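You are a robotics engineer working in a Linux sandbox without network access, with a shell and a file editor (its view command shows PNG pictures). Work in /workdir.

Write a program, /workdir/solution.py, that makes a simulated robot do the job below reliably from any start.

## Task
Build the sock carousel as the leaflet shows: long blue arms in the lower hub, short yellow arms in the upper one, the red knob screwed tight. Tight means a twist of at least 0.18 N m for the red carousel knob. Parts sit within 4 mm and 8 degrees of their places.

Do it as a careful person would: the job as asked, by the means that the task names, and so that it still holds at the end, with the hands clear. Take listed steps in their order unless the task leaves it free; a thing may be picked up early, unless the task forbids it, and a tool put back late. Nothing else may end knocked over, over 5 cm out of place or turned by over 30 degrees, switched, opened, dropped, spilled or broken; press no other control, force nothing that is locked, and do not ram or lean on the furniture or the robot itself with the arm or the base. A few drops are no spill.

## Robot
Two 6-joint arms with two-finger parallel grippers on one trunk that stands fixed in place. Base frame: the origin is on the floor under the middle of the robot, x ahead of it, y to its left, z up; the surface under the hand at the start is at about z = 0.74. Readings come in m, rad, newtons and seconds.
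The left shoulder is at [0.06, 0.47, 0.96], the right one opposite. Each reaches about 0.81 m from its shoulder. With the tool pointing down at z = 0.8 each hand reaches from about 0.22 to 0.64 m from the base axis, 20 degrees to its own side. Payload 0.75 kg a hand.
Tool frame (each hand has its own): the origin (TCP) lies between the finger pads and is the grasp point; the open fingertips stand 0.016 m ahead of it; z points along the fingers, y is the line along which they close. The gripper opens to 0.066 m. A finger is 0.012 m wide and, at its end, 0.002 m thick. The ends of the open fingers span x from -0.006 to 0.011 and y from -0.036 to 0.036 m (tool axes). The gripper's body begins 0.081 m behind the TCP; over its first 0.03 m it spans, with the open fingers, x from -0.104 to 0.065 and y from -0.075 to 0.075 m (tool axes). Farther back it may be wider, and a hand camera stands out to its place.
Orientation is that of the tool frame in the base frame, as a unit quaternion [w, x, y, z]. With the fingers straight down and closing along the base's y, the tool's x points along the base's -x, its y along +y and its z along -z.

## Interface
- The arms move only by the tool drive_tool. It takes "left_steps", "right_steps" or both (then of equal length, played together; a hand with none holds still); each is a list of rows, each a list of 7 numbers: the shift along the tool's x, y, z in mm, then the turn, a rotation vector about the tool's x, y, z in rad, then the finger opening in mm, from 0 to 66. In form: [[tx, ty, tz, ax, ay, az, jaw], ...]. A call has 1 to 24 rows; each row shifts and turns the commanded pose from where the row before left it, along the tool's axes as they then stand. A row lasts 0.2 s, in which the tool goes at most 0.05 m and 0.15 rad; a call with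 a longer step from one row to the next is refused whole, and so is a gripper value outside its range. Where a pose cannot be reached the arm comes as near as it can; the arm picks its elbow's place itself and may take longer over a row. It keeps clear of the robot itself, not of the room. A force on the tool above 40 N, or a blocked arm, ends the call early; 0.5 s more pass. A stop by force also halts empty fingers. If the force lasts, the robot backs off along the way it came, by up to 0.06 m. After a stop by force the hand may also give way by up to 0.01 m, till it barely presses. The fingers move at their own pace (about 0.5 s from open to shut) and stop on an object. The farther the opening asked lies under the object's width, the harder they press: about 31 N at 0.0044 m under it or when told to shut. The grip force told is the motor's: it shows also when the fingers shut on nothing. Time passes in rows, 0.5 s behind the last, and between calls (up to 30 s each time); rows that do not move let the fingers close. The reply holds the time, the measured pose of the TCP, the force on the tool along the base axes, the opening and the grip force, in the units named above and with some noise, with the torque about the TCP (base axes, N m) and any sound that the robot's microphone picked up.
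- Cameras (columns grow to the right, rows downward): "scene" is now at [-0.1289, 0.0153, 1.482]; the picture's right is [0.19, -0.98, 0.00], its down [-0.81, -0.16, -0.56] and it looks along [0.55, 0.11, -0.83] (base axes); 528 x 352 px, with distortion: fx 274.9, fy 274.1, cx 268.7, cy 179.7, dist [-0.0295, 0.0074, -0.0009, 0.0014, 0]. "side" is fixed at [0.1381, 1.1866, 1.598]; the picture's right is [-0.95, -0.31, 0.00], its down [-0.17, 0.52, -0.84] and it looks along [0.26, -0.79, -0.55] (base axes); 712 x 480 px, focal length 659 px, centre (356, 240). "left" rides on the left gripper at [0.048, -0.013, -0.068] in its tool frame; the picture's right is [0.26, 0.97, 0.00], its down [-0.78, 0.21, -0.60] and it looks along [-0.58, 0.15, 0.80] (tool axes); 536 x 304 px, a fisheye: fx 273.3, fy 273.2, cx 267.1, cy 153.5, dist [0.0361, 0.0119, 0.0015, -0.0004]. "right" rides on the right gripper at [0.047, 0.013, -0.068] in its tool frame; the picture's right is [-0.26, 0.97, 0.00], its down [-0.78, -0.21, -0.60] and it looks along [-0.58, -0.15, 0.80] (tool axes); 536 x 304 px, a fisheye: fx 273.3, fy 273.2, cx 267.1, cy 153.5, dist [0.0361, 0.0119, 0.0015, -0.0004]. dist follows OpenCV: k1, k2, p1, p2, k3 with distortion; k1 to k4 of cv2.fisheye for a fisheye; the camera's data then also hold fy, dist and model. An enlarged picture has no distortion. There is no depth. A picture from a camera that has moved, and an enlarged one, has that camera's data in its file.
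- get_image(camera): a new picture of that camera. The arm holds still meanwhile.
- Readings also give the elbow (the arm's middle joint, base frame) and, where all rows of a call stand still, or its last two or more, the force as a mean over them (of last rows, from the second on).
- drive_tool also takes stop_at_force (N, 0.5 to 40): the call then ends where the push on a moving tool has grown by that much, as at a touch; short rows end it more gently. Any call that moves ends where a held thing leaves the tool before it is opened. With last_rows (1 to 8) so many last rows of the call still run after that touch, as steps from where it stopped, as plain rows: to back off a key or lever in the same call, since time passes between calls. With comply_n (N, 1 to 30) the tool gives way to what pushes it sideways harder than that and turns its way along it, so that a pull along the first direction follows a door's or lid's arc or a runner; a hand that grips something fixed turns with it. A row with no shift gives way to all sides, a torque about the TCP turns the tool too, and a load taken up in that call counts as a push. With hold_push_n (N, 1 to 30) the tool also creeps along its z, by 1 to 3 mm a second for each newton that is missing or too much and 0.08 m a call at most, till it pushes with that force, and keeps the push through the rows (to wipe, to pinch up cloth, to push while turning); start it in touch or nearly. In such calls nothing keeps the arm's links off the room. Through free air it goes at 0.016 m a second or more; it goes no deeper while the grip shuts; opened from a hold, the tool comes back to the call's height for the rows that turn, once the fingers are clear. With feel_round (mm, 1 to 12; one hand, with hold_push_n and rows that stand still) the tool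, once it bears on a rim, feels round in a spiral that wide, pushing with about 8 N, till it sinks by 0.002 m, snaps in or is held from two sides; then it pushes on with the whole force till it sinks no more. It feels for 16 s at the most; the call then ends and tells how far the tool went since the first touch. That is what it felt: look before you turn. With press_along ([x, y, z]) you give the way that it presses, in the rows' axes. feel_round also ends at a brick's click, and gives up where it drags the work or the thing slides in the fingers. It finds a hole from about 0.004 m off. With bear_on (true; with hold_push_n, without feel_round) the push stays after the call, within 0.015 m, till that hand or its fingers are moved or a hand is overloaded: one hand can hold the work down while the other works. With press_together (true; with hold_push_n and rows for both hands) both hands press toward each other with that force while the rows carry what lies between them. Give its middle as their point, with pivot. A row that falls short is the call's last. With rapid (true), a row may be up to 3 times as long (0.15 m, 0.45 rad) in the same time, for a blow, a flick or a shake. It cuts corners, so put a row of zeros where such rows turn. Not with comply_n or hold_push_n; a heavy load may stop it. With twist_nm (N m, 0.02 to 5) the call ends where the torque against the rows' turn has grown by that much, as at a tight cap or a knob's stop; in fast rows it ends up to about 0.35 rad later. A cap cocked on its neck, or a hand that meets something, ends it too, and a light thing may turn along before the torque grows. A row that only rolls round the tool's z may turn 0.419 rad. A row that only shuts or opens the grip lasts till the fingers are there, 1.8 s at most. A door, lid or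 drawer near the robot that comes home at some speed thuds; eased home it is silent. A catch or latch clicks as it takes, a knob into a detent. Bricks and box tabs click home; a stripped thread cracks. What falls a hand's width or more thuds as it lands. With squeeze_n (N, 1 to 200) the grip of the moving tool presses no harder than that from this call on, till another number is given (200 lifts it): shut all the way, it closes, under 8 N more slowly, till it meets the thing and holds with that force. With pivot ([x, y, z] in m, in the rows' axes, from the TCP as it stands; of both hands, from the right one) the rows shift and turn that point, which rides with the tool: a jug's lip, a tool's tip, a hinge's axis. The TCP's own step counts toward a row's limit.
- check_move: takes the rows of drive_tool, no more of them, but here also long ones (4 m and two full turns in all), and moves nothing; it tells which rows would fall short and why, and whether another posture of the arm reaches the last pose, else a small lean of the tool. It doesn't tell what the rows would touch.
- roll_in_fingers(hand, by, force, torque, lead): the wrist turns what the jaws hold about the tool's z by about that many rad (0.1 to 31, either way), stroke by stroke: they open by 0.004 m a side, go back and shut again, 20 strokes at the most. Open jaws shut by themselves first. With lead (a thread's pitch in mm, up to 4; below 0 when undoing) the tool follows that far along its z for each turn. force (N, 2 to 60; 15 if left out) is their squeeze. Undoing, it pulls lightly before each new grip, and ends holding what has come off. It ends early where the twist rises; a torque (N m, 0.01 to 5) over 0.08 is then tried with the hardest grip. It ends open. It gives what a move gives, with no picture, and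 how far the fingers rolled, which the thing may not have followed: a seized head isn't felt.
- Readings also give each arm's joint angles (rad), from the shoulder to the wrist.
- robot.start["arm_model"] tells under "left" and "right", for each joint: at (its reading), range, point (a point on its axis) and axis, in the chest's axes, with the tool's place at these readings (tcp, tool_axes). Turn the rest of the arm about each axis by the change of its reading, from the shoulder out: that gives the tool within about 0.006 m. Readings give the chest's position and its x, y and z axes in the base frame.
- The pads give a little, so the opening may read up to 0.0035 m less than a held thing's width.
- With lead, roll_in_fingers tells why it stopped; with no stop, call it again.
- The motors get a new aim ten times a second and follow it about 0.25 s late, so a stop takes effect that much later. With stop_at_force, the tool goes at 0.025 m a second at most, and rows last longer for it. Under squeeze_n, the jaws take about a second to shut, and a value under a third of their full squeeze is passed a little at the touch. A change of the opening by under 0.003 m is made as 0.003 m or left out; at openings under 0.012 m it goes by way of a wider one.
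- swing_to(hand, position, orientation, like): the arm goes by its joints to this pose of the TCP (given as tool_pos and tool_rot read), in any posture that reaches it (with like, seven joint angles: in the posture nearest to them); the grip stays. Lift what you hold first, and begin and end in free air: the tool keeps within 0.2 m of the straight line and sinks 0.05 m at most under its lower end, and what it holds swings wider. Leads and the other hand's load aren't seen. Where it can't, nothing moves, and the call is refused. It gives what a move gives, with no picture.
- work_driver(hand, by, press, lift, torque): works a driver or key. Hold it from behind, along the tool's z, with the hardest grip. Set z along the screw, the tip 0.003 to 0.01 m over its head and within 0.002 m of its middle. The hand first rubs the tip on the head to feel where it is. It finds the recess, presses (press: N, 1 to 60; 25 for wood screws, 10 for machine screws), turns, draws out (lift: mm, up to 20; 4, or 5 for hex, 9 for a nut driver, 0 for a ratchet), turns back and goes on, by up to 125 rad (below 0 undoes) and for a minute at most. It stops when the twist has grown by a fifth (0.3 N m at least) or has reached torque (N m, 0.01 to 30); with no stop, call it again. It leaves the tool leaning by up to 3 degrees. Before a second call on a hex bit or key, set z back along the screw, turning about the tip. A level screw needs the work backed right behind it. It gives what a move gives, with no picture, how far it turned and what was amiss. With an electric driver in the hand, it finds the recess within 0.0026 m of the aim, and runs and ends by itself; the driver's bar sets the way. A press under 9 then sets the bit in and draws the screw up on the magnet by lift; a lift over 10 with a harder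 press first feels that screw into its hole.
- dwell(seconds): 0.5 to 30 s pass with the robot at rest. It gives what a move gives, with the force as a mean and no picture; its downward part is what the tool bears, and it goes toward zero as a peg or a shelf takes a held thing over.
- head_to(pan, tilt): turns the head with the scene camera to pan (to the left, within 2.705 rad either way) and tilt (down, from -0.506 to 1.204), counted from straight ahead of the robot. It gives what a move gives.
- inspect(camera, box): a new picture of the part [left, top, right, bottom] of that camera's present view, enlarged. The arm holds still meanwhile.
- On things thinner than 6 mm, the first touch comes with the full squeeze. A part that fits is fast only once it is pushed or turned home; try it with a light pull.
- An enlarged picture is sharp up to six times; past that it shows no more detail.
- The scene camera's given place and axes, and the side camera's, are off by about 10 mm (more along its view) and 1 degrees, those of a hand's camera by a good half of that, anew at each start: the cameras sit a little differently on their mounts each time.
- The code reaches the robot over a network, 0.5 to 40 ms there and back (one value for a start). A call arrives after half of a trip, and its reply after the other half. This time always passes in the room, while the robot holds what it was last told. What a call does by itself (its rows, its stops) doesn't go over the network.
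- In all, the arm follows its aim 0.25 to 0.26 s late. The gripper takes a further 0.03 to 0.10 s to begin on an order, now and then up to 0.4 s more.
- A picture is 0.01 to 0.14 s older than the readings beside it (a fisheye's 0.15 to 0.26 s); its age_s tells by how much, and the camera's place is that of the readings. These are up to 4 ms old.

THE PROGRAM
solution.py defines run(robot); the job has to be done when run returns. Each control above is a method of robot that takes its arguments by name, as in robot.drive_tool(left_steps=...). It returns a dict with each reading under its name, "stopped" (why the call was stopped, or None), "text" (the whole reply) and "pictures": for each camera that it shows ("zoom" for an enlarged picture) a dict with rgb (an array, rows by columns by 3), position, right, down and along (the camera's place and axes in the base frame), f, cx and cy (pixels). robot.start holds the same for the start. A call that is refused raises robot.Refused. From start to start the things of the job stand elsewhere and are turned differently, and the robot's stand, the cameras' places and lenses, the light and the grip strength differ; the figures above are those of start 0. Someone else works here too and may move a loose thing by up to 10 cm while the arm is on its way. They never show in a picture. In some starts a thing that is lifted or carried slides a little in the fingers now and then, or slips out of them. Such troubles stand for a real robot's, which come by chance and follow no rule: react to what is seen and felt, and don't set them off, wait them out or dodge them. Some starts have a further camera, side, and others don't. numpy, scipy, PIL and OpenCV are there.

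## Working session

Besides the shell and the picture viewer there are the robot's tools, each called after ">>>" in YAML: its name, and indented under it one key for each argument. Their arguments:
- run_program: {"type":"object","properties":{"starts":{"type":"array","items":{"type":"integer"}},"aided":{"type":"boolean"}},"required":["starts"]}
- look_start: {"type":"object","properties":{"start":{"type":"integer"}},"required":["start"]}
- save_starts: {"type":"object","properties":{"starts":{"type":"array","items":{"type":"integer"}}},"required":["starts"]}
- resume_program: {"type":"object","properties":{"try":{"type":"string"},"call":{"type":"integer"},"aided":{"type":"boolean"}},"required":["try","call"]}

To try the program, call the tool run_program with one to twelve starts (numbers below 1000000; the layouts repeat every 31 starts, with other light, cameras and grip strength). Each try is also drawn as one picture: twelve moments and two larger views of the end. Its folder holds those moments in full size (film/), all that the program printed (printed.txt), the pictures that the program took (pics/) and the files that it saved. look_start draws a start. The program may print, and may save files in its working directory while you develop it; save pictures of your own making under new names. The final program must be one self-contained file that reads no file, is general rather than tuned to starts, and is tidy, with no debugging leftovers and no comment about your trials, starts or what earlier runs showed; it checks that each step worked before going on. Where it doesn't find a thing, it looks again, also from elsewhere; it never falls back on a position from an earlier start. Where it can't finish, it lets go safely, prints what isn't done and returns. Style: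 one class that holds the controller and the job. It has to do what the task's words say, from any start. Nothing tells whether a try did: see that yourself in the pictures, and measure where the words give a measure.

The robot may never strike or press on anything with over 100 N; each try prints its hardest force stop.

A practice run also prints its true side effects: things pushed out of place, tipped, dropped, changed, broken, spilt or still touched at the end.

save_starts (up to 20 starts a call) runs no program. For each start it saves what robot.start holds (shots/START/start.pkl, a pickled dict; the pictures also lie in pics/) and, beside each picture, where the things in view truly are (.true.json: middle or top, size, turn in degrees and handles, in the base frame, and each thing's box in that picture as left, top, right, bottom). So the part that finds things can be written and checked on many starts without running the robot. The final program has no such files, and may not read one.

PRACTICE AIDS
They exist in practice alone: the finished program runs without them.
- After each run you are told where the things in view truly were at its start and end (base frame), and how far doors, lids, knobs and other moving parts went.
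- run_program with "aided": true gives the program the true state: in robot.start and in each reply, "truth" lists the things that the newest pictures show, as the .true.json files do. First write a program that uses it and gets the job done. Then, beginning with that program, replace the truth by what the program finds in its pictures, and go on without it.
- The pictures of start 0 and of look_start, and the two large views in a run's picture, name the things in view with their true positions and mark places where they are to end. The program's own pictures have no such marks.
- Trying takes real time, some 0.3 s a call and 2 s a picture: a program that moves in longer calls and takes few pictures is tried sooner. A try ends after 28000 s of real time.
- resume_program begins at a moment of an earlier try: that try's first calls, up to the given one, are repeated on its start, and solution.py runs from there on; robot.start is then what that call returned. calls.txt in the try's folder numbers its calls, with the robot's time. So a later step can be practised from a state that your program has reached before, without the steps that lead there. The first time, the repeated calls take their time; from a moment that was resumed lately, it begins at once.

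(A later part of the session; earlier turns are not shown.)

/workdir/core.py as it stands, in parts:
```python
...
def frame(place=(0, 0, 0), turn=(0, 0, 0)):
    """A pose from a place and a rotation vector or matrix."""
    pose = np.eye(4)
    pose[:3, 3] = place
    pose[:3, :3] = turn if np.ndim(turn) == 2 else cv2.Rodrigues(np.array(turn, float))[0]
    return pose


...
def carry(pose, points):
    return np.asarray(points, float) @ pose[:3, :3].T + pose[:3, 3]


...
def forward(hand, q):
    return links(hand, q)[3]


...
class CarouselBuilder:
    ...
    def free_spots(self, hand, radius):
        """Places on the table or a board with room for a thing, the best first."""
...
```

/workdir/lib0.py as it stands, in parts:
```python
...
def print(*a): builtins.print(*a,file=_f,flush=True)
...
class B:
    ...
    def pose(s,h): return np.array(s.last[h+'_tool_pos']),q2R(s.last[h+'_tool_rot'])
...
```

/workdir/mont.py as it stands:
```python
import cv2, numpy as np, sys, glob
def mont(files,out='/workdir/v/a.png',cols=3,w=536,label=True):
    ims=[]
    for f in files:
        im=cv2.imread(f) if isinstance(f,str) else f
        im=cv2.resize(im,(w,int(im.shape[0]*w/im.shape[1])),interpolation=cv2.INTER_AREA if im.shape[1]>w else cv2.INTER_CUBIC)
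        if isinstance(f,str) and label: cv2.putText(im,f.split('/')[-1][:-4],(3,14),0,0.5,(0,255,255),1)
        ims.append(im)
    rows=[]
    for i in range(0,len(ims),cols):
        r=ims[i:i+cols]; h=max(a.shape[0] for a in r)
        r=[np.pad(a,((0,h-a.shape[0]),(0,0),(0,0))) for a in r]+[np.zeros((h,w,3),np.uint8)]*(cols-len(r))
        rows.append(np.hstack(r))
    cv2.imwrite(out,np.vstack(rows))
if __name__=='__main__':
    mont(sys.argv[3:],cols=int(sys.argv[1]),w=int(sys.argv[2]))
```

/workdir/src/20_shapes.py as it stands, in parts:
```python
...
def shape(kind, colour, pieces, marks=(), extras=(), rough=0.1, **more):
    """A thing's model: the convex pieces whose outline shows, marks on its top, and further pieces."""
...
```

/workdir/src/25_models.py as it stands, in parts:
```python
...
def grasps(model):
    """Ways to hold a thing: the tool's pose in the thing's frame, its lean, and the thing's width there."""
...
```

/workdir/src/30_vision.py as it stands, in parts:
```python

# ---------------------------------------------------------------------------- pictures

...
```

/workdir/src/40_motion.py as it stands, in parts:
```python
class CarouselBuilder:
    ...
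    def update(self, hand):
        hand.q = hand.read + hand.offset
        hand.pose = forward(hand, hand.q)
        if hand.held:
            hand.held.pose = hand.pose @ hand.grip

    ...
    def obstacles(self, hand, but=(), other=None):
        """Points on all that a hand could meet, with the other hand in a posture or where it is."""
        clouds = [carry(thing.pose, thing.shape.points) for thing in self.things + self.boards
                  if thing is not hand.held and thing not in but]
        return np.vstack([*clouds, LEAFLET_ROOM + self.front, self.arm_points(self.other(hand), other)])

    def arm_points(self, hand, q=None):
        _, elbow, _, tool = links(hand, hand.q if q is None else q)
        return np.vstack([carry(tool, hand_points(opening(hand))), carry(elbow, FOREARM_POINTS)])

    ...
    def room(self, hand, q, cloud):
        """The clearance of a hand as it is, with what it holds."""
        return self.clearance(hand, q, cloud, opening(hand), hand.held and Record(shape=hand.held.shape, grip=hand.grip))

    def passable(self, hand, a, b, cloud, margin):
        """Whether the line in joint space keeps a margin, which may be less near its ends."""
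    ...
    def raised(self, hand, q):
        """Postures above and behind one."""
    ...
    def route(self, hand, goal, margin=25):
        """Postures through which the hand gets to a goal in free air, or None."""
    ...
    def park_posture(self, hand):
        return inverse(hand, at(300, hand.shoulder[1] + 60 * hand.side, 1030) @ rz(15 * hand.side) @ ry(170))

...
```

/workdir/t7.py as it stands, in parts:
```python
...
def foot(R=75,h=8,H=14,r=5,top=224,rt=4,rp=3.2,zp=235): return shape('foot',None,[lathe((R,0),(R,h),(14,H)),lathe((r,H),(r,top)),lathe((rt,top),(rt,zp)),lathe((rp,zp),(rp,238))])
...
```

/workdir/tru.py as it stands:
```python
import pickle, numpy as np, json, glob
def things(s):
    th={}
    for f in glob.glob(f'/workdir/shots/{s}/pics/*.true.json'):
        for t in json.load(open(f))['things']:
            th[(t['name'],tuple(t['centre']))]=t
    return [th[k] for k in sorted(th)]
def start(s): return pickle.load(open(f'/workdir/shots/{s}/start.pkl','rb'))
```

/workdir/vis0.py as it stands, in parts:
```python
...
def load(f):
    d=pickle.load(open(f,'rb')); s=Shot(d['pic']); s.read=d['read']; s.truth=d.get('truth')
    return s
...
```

View /workdir/v/a.png

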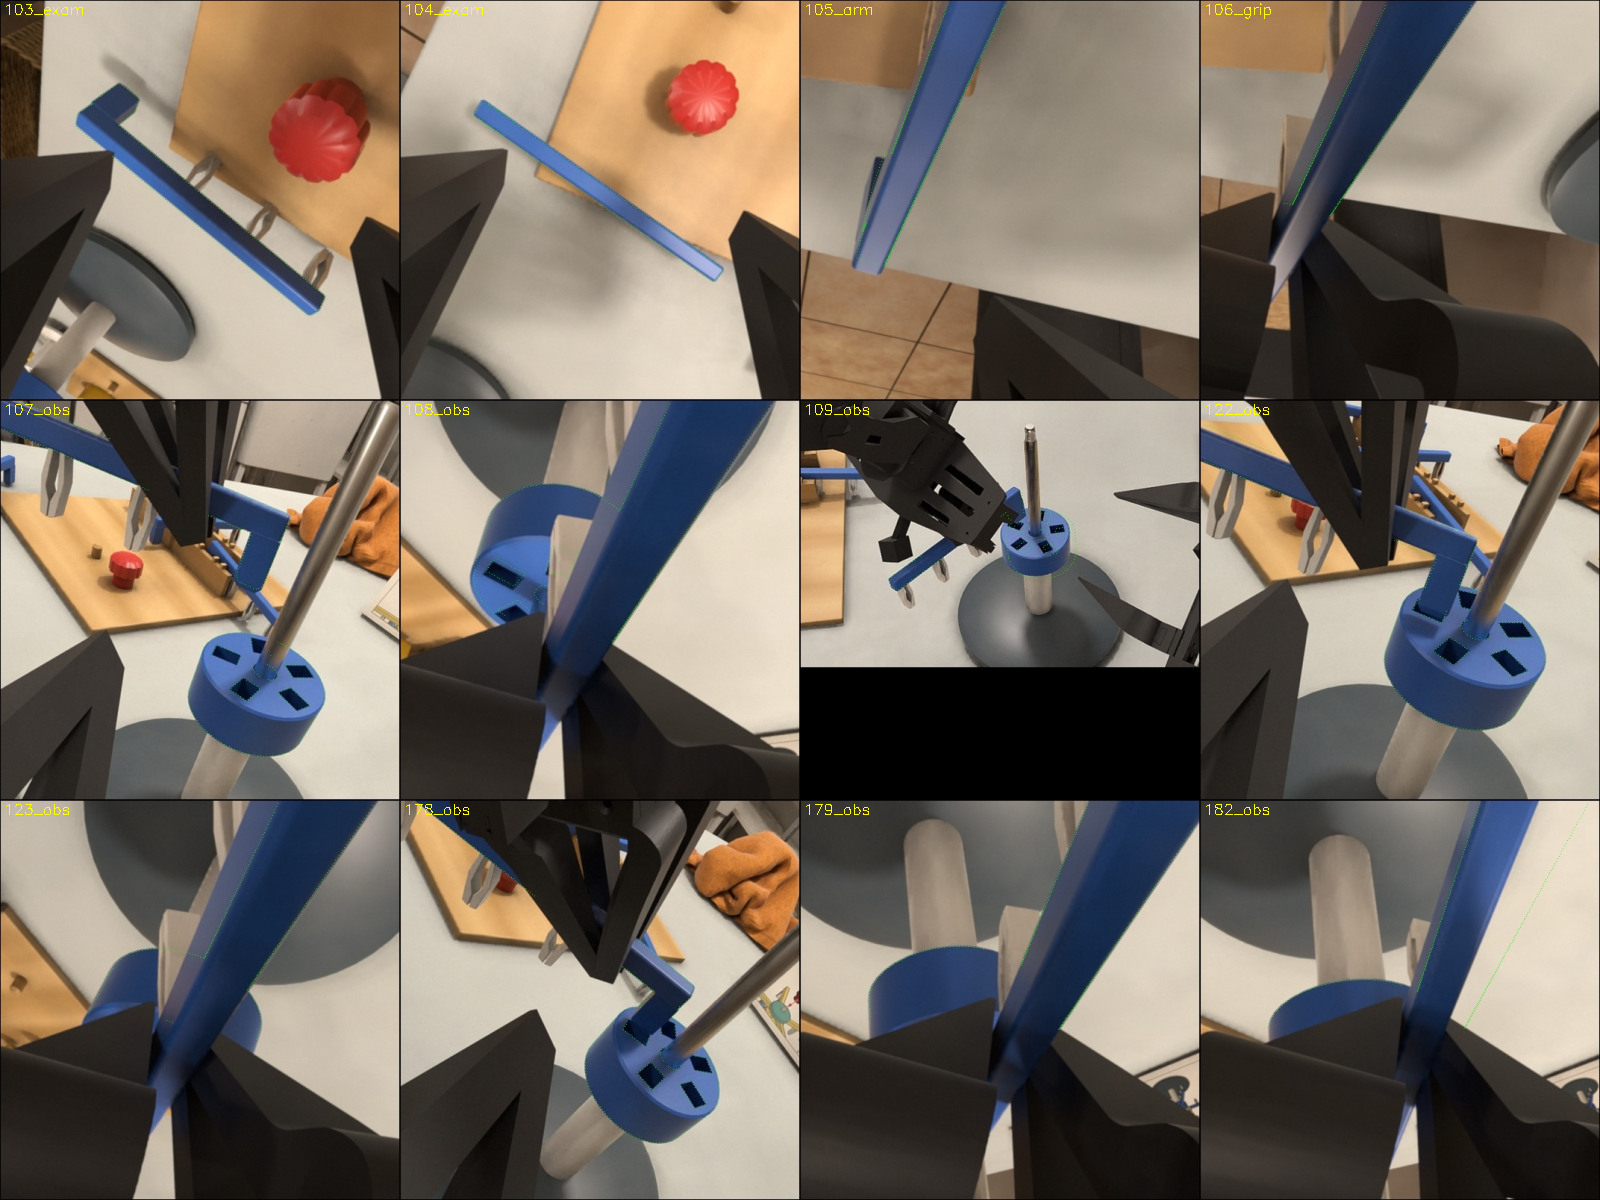

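```bash
cd /workdir/runs/021_start5; python3 ../../mont.py 3 560 175_obs.jpg 181_obs.jpg 183_obs.jpg; awk '/CHECKPOINT 4/{f=1} f' log.txt | grep -v "refused\|REFUSED\|^    \|^  File\|creep\|glide\|^$\|RuntimeError" | cut -c1-200 | awk '/does not go down/{f=1} f' | head -70
```

```text
PRINT Setback: the blue arm does not go down.
 sink True 15.2 of 15.0 extra calls 0
plan blue arm [473. 129. 763.] ('left', 'left', (0, 30, 30, 180), (0, 30, 30, 180), 'room 8.0 cost 22', array([-25.,  63.,  58., -33.,  66., 110.])) 0.4s
 examine 184 blue arm 0.97 [454.5 138.6 743. ] hd 60 tilt 89
plan blue arm [455. 139. 743.] ('left', 'right', (90, 97, 15, 180), (0, 30, 30, 0), 'room 5.5 cost 72', array([-25.,  58.,  64., -13.,  60., 103.])) 2.2s
 locate 186 arm 0.90 127 [453.96 138.45 742.85] [-0.43  0.12  0.4  -0.8  -0.02  0.41]
  jaw left (0, 200) 9.0 23.9 [-0.9 -0.5 -0.5]
 grip 187 [-1.1 -0.8  0.  -0.2  0.4 -0.7]
meeting [-55.  30.  65.  23.  58. -43.] [ 424.   60. 1040.] 0.5s
 grip 188 [-0.8 -0.5 -0.  -0.   0.1  0.5]
 locate 189 arm 0.99 107 [ 516.24   36.37 1064.35] [ 0.6   1.16 -5.22  0.94  1.28  0.9 ]
 locate 190 arm 0.91 124 [ 514.39   36.61 1066.43] [ 1.73  0.12  0.06 -0.65 -0.42 -1.28]
  jaw right (0, 200) 7.0 23.5 [0.3 0.5 0.6]
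 grip 191 [-0.3  0.5 -1.3 -0.  -3.2 -1. ]
enter right blue arm {'cost': np.float64(14.0), 'heading': np.float64(-151.0), 'q': array([  62.,   45.,   65.,  -25.,   44., -134.]), 'low': array([  62.,   48.,   68.,  -28.,   39., -130.]), 'slot':
 observe 192 0.96 0.92 [0.97 0.35 0.88] part [-0.   0.7  0.2] [-0.9  1.   0.5] work [3.1 4.2 1.3] [ 1.1  0.7 -5.1] cam [ 4.6  5.  -0.3]
 observe 195 0.79 0.92 [0.96 0.   0.78] part [ 0.1 -0.2 -0.1] [ 0.8 -0.1 -0.1] work [0.1 0.4 0.2] [-0.   0.1  0. ] cam [ 4.5  5.8 -0.1]
 observe 198 0.79 0.93 [0.98 0.   0.77] part [-0.4  0.6 -0.1] [-4.5  0.1  0. ] work [ 0.1 -0.2  0. ] [ 0.1  0.1 -0. ] cam [ 4.4  5.6 -0.5]
 observe 201 0.94 0.95 [0.96 0.   0.93] part [-0.3  0.1 -0.4] [-3.5  0.4  0.2] work [ 0.2  0.1 -0.1] [ 0.1  0.3 -0.1] cam [ 4.1  5.7 -1. ]
 observe 204 0.92 0.96 [0.95 0.   0.96] part [-0.2  0.5  0.2] [-1.4  0.   0.4] work [ 0.   0.1 -0.1] [ 0.  0. -0.] cam [ 4.1  5.9 -1. ]
 observe 207 0.90 0.97 [0.94 0.   0.96] part [ 0.1 -0.5 -0.2] [ 2.7 -0.4 -0.4] work [-0.   0.2 -0.1] [ 0.  -0.   0.1] cam [ 4.2  6.1 -1.1]
 observe 210 0.89 0.95 [0.93 0.   0.94] part [0.1 0.  0. ] [-0.8  0.  -0. ] work [-0.1  0.1 -0. ] [-0. -0. -0.] cam [ 4.2  6.3 -1. ]
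 observe 213 0.88 0.94 [0.92 0.   0.92] part [-0.   0.   0.1] [0.1 0.  0. ] work [ 0.  -0.1  0.1] [-0.1  0.4 -0.4] cam [ 4.2  6.2 -0.6]
 grip 216 [ 1.1  0.2  3.9  3.6 -1.5 -0.2]
 observe 217 0.93 0.93 [0.94 0.   0.92] part [ 1.1  0.1 -1.5] [3.3 1.5 0.1] work [-0.6 -0.2  0.2] [ 0.  -0.6  0.1] cam [ 4.2  5.5 -0.5]
 observe 220 0.80 0.89 [0.94 0.   0.75] part [ 0.4 -0.  -0.6] [ 0.3 -0.2 -0.2] work [ 0.2 -0.  -0.1] [ 0.1 -0.  -0. ] cam [ 4.3  5.9 -1. ]
 observe 223 0.94 0.89 [0.92 0.   0.87] part [-0.7  0.5 -0.1] [-7.5  0.2  0. ] work [ 0.2 -0.2 -0.1] [-0.1  0.   0.1] cam [ 4.4  5.  -1.2]
 observe 226 0.94 0.93 [0.92 0.   0.95] part [-0.4  0.5 -0. ] [-1.8  0.5  0.5] work [0.1 0.  0.1] [ 0.2  0.3 -0.1] cam [ 4.1  5.5 -1.7]
 observe 229 0.93 0.93 [0.91 0.   0.95] part [ 0.3 -0.4 -0.3] [ 2.5 -0.3 -0.3] work [-0.   0.  -0.2] [-0.1 -0.  -0.1] cam [ 4.1  5.3 -1.8]
 observe 232 0.94 0.91 [0.91 0.   0.93] part [-0.1 -0.   0.1] [-0.7  0.2 -0. ] work [0.1 0.1 0. ] [0.1 0.1 0.1] cam [ 3.9  5.5 -2. ]
 observe 235 0.95 0.92 [0.92 0.   0.93] part [-0.   0.3  0.1] [-1.5  0.1  0.2] work [-0.1  0.4 -0.1] [-0.   0.   0.1] cam [ 3.7  5.9 -2. ]
 observe 238 0.96 0.93 [0.92 0.   0.95] part [ 0.1 -0.3 -0. ] [ 2.1 -0.1 -0.2] work [ 0.1 -0.1 -0. ] [-0.   0.  -0.1] cam [ 3.9  5.8 -1.9]
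 grip 241 [ 0.4 -0.1  3.6  3.  -1.6 -0.2]
 observe 242 0.98 0.95 [0.99 0.   0.93] part [ 1.4  0.2 -1.4] [3.9 1.5 0.2] work [-0.3 -0.5  0.4] [-0.2 -0.3  0.1] cam [5.1 5.5 0.1]
 observe 245 0.81 0.92 [0.99 0.   0.75] part [ 0.2 -0.2 -0.8] [ 0.1 -0.1 -0.4] work [-0.1 -0.2 -0.2] [ 0.1 -0.   0. ] cam [ 5.1  5.8 -0.8]
 observe 248 0.99 0.93 [0.99 0.   0.9 ] part [-0.2  0.7 -0.1] [-7.1 -0.   0.1] work [ 0.2  0.1 -0.3] [-0.2  0.   0.1] cam [ 5.   4.9 -1.1]
 observe 251 1.00 0.96 [0.99 0.   0.95] part [-0.2  0.3 -0.2] [-1.7  0.3  0.3] work [0.3 0.2 0.3] [ 0.3  0.3 -0.2] cam [ 5.1  5.9 -1.3]
 observe 254 0.99 0.96 [0.99 0.   0.95] part [-0. -0. -0.] [ 0.2  0.  -0. ] work [-0.3 -0.  -0.3] [-0.  0. -0.] cam [ 4.7  6.  -1.6]
 observe 257 0.99 0.96 [0.99 0.   0.95] part [ 0.1  0.1 -0. ] [-0.1 -0.   0. ] work [0.1 0.3 0.2] [0.  0.  0.1] cam [ 4.7  6.2 -1.4]
 observe 260 0.98 0.95 [0.98 0.   0.94] part [-0.  -0.1  0. ] [ 0.1  0.  -0. ] work [-0.  -0.3 -0.2] [ 0.  -0.  -0.1] cam [ 4.9  6.1 -1.7]
 sink True 13.6 of 14.8 extra calls 5
 sink True 17.9 of 10.0 extra calls 0
 observe 263 0.54 0.82 [0.76 0.7  0.72] part [-0.3  1.9  4.4] [-0.4 -3.8  3.1] work [ 0.7  0.8 -0.3] [-0.   0.2  7.5] cam [ 5.9  5.7 -1.5]
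 observe 266 0.09 0.82 [0.41 0.  ] part [ 1.9 -3.5 -0.2] [ 0.1 -0.9 -3.2] work [-7.6 -6.4 -2.4] [-0.  -0.1 -0.6] cam [-3.  -0.5 -3.4]
 observe 268 0.05 0.85 [0.52 0.54] part [-2.8  4.2  0.2] [-0.3  0.7  6.4] work [-5.4  5.3 -2. ] [-0.2 -0.2  0.3] cam [-5.9  4.3 -0.8]
 observe 270 0.05 0.80 [0.43 0.58] part [ 1.7 -3.8 -0. ] [ 0.1  0.8 -5.3] work [-10.8  -4.8  -5.4] [-0.2 -0.4 -0.4] cam [-5.9 -0.3 -6.4]
confirm blue arm False
PRINT Setback: the blue arm is not in its slot.
 examine 272 blue arm 0.51 [ 614.7 -529.6  745.2] hd 179 tilt 91
 examine 273 blue arm 0.00 [ 560.4 -462.9  744.9] hd -39 tilt 90
 examine 275 blue arm 0.75 [598.5 201.1 744.5] hd 96 tilt 2
 examine 277 blue arm 0.86 [595.1 211.4 760.7] hd 97 tilt 7
plan blue arm [598. 212. 760.] ('left', 'left', (0, 30, 30, 180), (0, 30, 30, 180), 'room 7.7 cost 24', array([-16.,  63.,  55., -25.,  54.,  80.])) 0.3s
 examine 279 blue arm 0.89 [595.  211.1 760.5] hd 97 tilt 8
plan blue arm [595. 211. 761.] ('left', 'left', (0, 30, 30, 180), (0, 30, 30, 180), 'room 8.0 cost 21', array([-17.,  62.,  57., -25.,  51.,  82.])) 0.1s
 locate 281 arm 0.88 215 [594.64 212.36 761.68] [ 1.43  0.16  0.99  1.95 -1.54  0.42]
  jaw left (0, 200) 7.0 24.2 [ 0.3 -0.   0.1]
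 grip 282 [-0.2 -4.1 -7.7 -8.2  1.  -0. ]
enter left blue arm {'cost': np.float64(11.0), 'heading': np.float64(139.0), 'q': array([-46.,  29.,  87.,  -9.,  34.,  -1.]), 'low': array([-46.,  33.,  91., -11.,  27.,   1.]), 'slot': 4, 'turn': np
 observe 283 0.66 0.52 [0.67 0.58 0.46] part [ 0.9 -1.3 -0.2] [ 5.1  3.1 -0.9] work [-3.8 -3.3 -6.9] [ 0.5 -0.6  0.5] cam [-3.5 -3.7 -6.2]
 observe 286 0.82 0.59 [0.77 0.4  0.57] part [ 2.4 -1.6 -1.9] [ 0.9 -0.9  0.2] work [ 0.7 -1.8 -1.1] [-0.5 -0.2 -0.2] cam [-2.2 -5.6 -6.6]
 observe 289 0.86 0.69 [0.8  0.38 0.7 ] part [ 1.5 -1.6  0.6] [-0.7  0.1 -0. ] work [ 1.4 -1.5  0.6] [ 0. -0. -0.] cam [-0.7 -7.4 -5.8]
 observe 292 0.88 0.72 [0.8  0.37 0.8 ] part [ 0.2 -0.5  0.9] [-0.8  0.2 -0.1] work [0.4 0.  0.8] [-0.1  0.1  0.2] cam [ 0.2 -8.1 -5.6]
 sink True 17.4 of 19.6 extra calls 2
 sink True 12.2 of 10.0 extra calls 0
 observe 295 0.20 0.61 [0.53 0.37 0.22] part [ 0.3  0.3 -0.5] [-2.8 -0.3  3.5] work [-6.6 11.2  3.6] [ 1.7 -0.2 -1.9] cam [-7.1  4.4 -1. ]
 observe 298 0.01 0.76 [0.4  0.38] part [-2.6 -2.8  0.2] [ 0.1 -0.2 -4.4] work [-0.5  8.7  5.7] [ 0.4 -0.4 -2.5] cam [-1.5  1.1  1.8]
 observe 300 0.67 0.72 [0.7  0.49] part [ 0.7 -1.9 -0.9] [ 6.5  1.9 -0.7] work [-4.2 -2.5  9.5] [ 0.3 -0.1 -3.3] cam [-0.3 -2.8  3.4]
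 observe 302 0.01 0.70 [0.42 0.44] part [-3.2 -3.4 -0.3] [ 0.1  0.3 -2.9] work [0.2 6.6 3.8] [ 0.4 -0.5 -2.7] cam [-0.   0.1 -0.7]
confirm blue arm False
```

View /workdir/v/a.png

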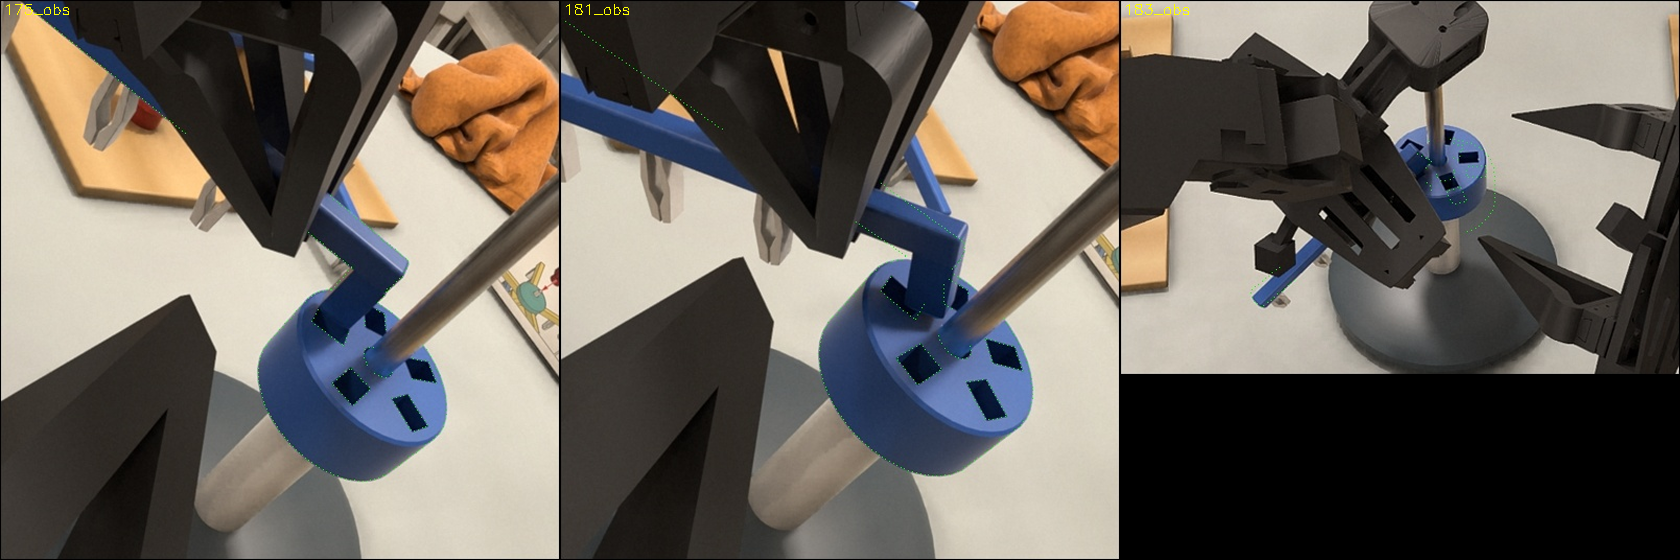

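```bash
cd /workdir; cat > t14.py <<'EOF'
from exp import *
ims=[]
for s in 0,2,5:
    b,_=pickle.load(open(f'runs/021_start{s}/cp_0.pkl','rb'))
    st=pickle.load(open(f'runs/021_start{s}/start.pkl','rb'))
    for h in b.hands:
        p=st['pictures'][h.name]
        K=np.array([[p['f'],0,p['cx']-.5],[0,p.get('fy',p['f']),p['cy']-.5],[0,0,1]])
        K2=np.array([[600,0,400],[0,600,60],[0,0,1.]])
        m=cv2.fisheye.initUndistortRectifyMap(K,np.array(p['dist'],float),np.eye(3),K2,(800,460),cv2.CV_32F)
        im=cv2.remap(p['rgb'][...,::-1],*m,cv2.INTER_CUBIC); im=(255*(im/255.)**.6).astype(np.uint8)
        for mount,col in (h.nominal,(0,0,255)),(h.mount,(0,255,0)):
            for y in -33,33:
                for x in -4,9:
                    l=carry(inv(mount),(x,y,16)); u=l[:2]/l[2]*600+(400,60); cv2.circle(im,tuple(u.astype(int)),3,col,-1)
        cv2.putText(im,f'{s} {h.name} {gap(h.nominal,h.mount)[:3].round(1)}',(5,20),0,.7,(0,255,255),2)
        ims.append(im)
cv2.imwrite('v/a.png',np.vstack([np.hstack(ims[i:i+2]) for i in (0,2,4)]))
EOF
python3 t14.py
```

```text
(no output)
```

View /workdir/v/a.png

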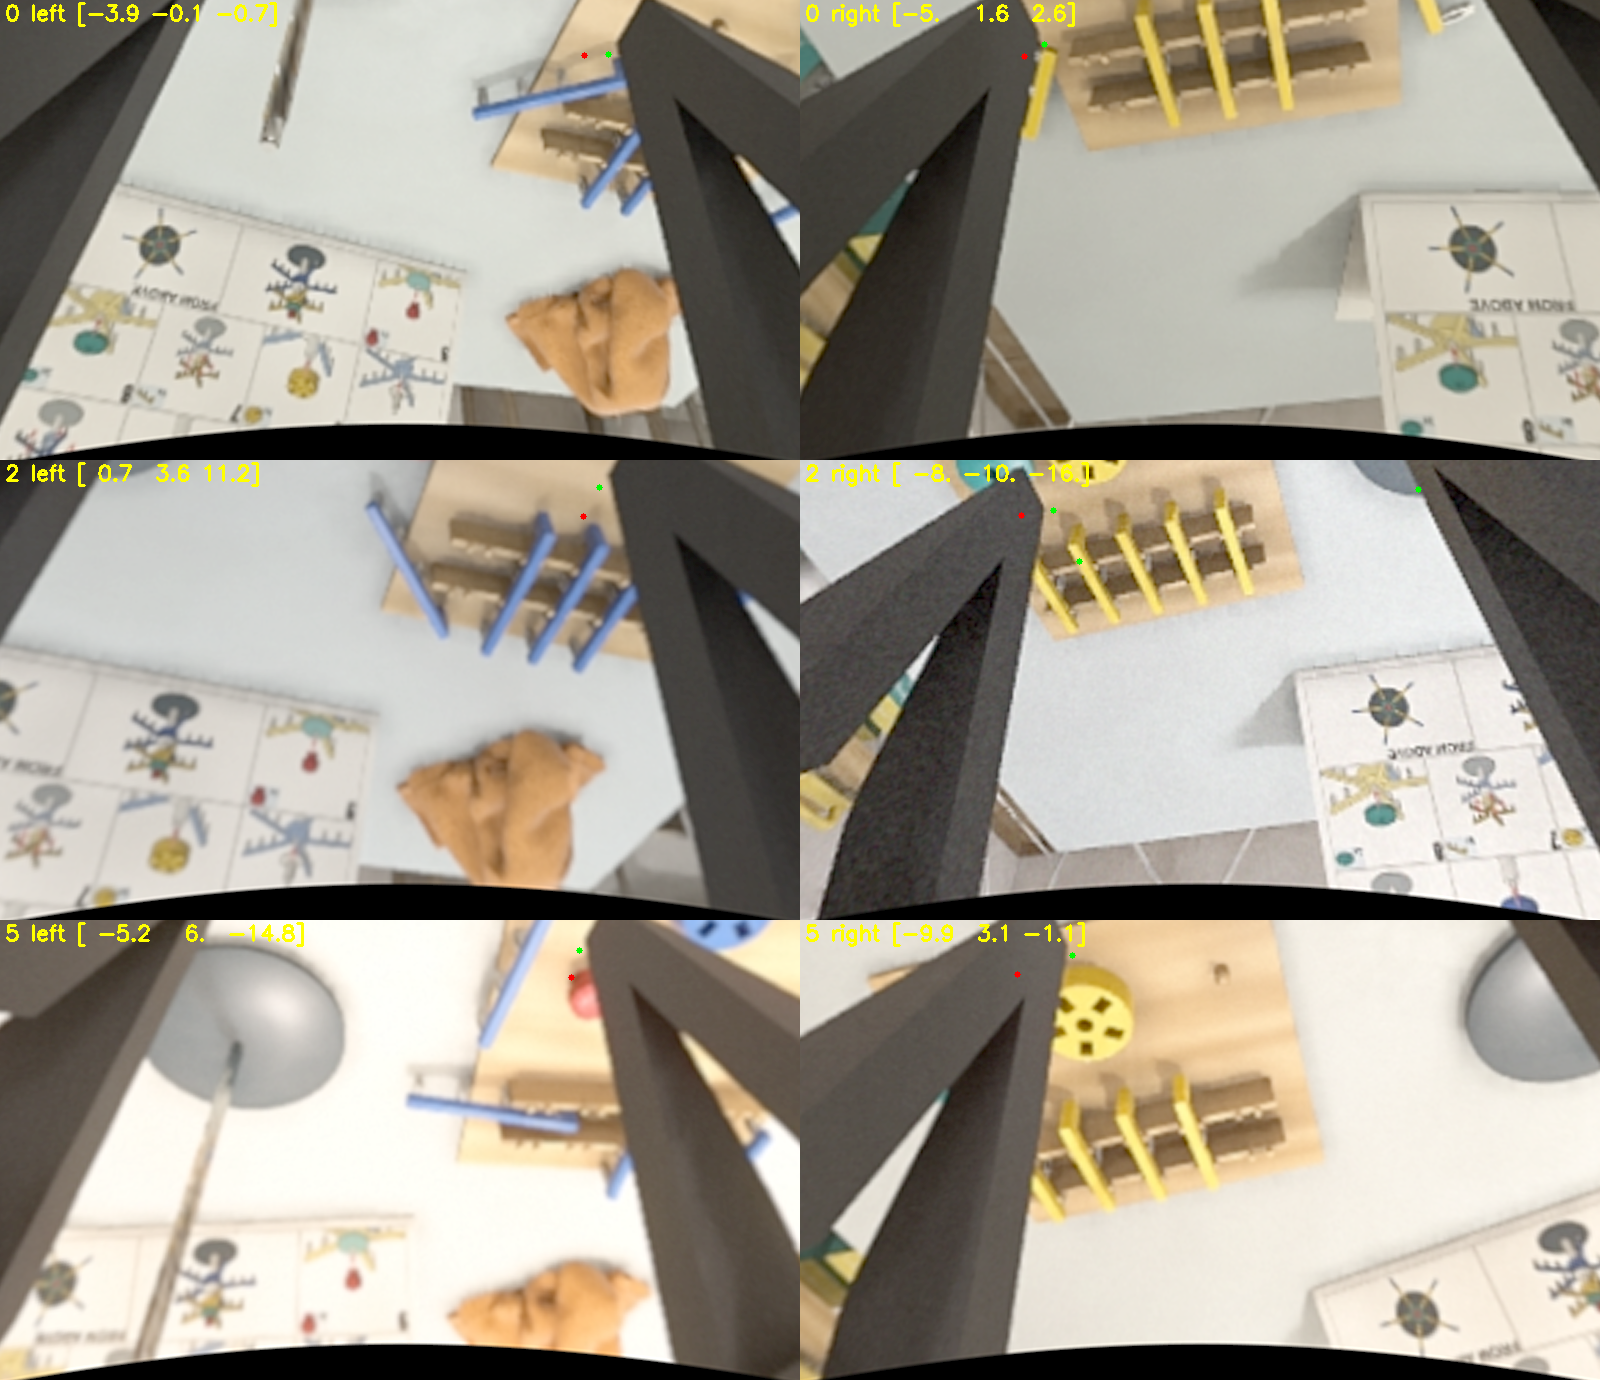

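```bash
cd /workdir; cat > t15.py <<'EOF'
from exp import *
core.print=print
b,_=pickle.load(open('runs/021_start0/cp_8.pkl','rb'))
h=b.left; arm=[t for t in b.things if t.name=='blue arm' and not t.fitted][0]
g=[g for g in grasps(arm.shape) if g.style==(0,85,-15,0)][0]
h.read=np.array([3,67,36,-6,65,34.])-h.offset; h.held=arm; h.grip=inv(g.tool)@frame((.5,.1,5.7),np.radians((-2.2,-1,.2))); h.jaw=0; h.width=6.8; b.update(h)
goal=np.array([-57.,57,36,-12,80,70])
print(b.right.q, b.park_posture(b.right), b.foot.pose[:3,3], b.front)
cloud=b.obstacles(h); print('start',b.room(h,h.q,cloud),'goal',b.room(h,goal,cloud))
print('leaflet',b.room(h,h.q,LEAFLET_ROOM+b.front),b.room(h,goal,LEAFLET_ROOM+b.front), forward(h,goal)[:3,3], carry(forward(h,goal)@h.grip,[(0,0,0),(121,0,0)]))
for t in b.things: print(t.name,t.fitted,t.pose[:3,3].round(),round(b.room(h,goal,carry(t.pose,t.shape.points)),1),end='; ')
print(); print(b.room(h,goal,b.arm_points(b.right)))
print(b.route(h,goal), b.route(h,goal,10))
print(len(b.free_spots(h,arm.shape.radius)))
EOF
python3 t15.py
```

```text
[ 61.56   8.4  105.22   6.94  34.67  -3.03] [-13.89 -16.37 111.46  -0.2   74.91   1.15] [401.08  45.01 740.38] [306.    59.49 740.  ]
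start 40.37232268053741 goal -1.6339332974895768
leaflet 45.32277365875859 60.0 [342.06 -39.16 916.84] [[390.91  28.94 908.7 ]
 [321.28 -70.03 907.94]]
foot True [401.  45. 740.] 8.3; blue arm False [603. 524. 810.] 60.0; yellow hub False [ 410. -233.  748.] 60.0; cover False [ 431. -327.  748.] 60.0; spool False [ 430. -113.  748.] 60.0; yellow arm False [ 507. -278.  775.] 60.0; yellow arm False [ 507. -238.  775.] 60.0; yellow arm False [ 603. -407.  747.] 60.0; yellow arm False [ 508. -198.  775.] 60.0; yellow arm False [ 493. -106.  753.] 60.0; knob False [455. 525. 743.] 60.0; post True [401.  45. 760.] 50.2; blue hub True [401.  45. 835.] 27.9; blue arm True [419.  52. 859.] 32.1; blue arm True [401.  64. 859.] 32.1; blue arm True [412.  31. 860.] 19.7; blue arm True [384.  51. 859.] 20.0; 
-1.6339332974895768
None None
95
```

```bash
cd /workdir; cat >> t15.py <<'EOF'
r=b.right; r.read=b.park_posture(r)-r.offset; b.update(r); cloud=b.obstacles(h)
print('parked',b.room(h,goal,cloud), b.route(h,goal), b.route(h,goal,10))
for nm,q in (('start',h.q),('goal',goal)):
  for v in b.raised(h,q): print(nm,v.round(),round(b.room(h,v,cloud)),b.passable(h,q,v,cloud,25),b.passable(h,q,v,cloud,10))
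print([round(b.room(h,goal+(b.raised(h,goal)[0]-goal)*s,cloud),1) for s in np.linspace(0,1,8)])
EOF
python3 t15.py | tail -14
```

```text
None None
95
parked 8.319352017865345 None None
start [ 3. 64. 30. -6. 74. 33.] 60 True True
start [ 3. 53. 38. -6. 77. 33.] 52 True True
start [ 3. 42. 70. -7. 56. 36.] 60 True True
start [ 3. 37. 47. -6. 83. 32.] 60 True True
start [ 4. 58. 37. -6. 72. 34.] 60 True True
goal [-57.  58.  22. -12.  92.  67.] 8 False False
goal [-57.  52.  20. -12. 100.  66.] 40 False False
goal [-56.  34.  65. -12.  75.  72.] 44 False False
goal [-56.  41.  21. -13. 110.  64.] 60 False False
goal [-56.  56.  23. -12.  94.  69.] -4 False False
[np.float64(8.3), np.float64(8.8), np.float64(9.1), np.float64(9.2), np.float64(9.2), np.float64(9.0), np.float64(8.7), np.float64(8.2)]
```

```bash
cd /workdir; cat >> t15.py <<'EOF'
print('----')
model=arm.shape; sp=b.free_spots(h,model.radius); print(np.array(sp[:200:5])[:,:2].round().tolist())
EOF
python3 t15.py | tail -2
```

```text
----
[[486.0, 165.0], [456.0, -480.0], [456.0, -495.0], [486.0, -495.0], [471.0, -510.0], [516.0, -495.0], [411.0, -480.0], [426.0, -510.0], [456.0, -540.0], [501.0, -465.0], [396.0, -480.0], [486.0, -450.0], [381.0, -465.0], [411.0, -450.0], [411.0, -540.0], [366.0, -450.0], [366.0, -480.0], [411.0, -435.0], [366.0, -510.0]]
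```

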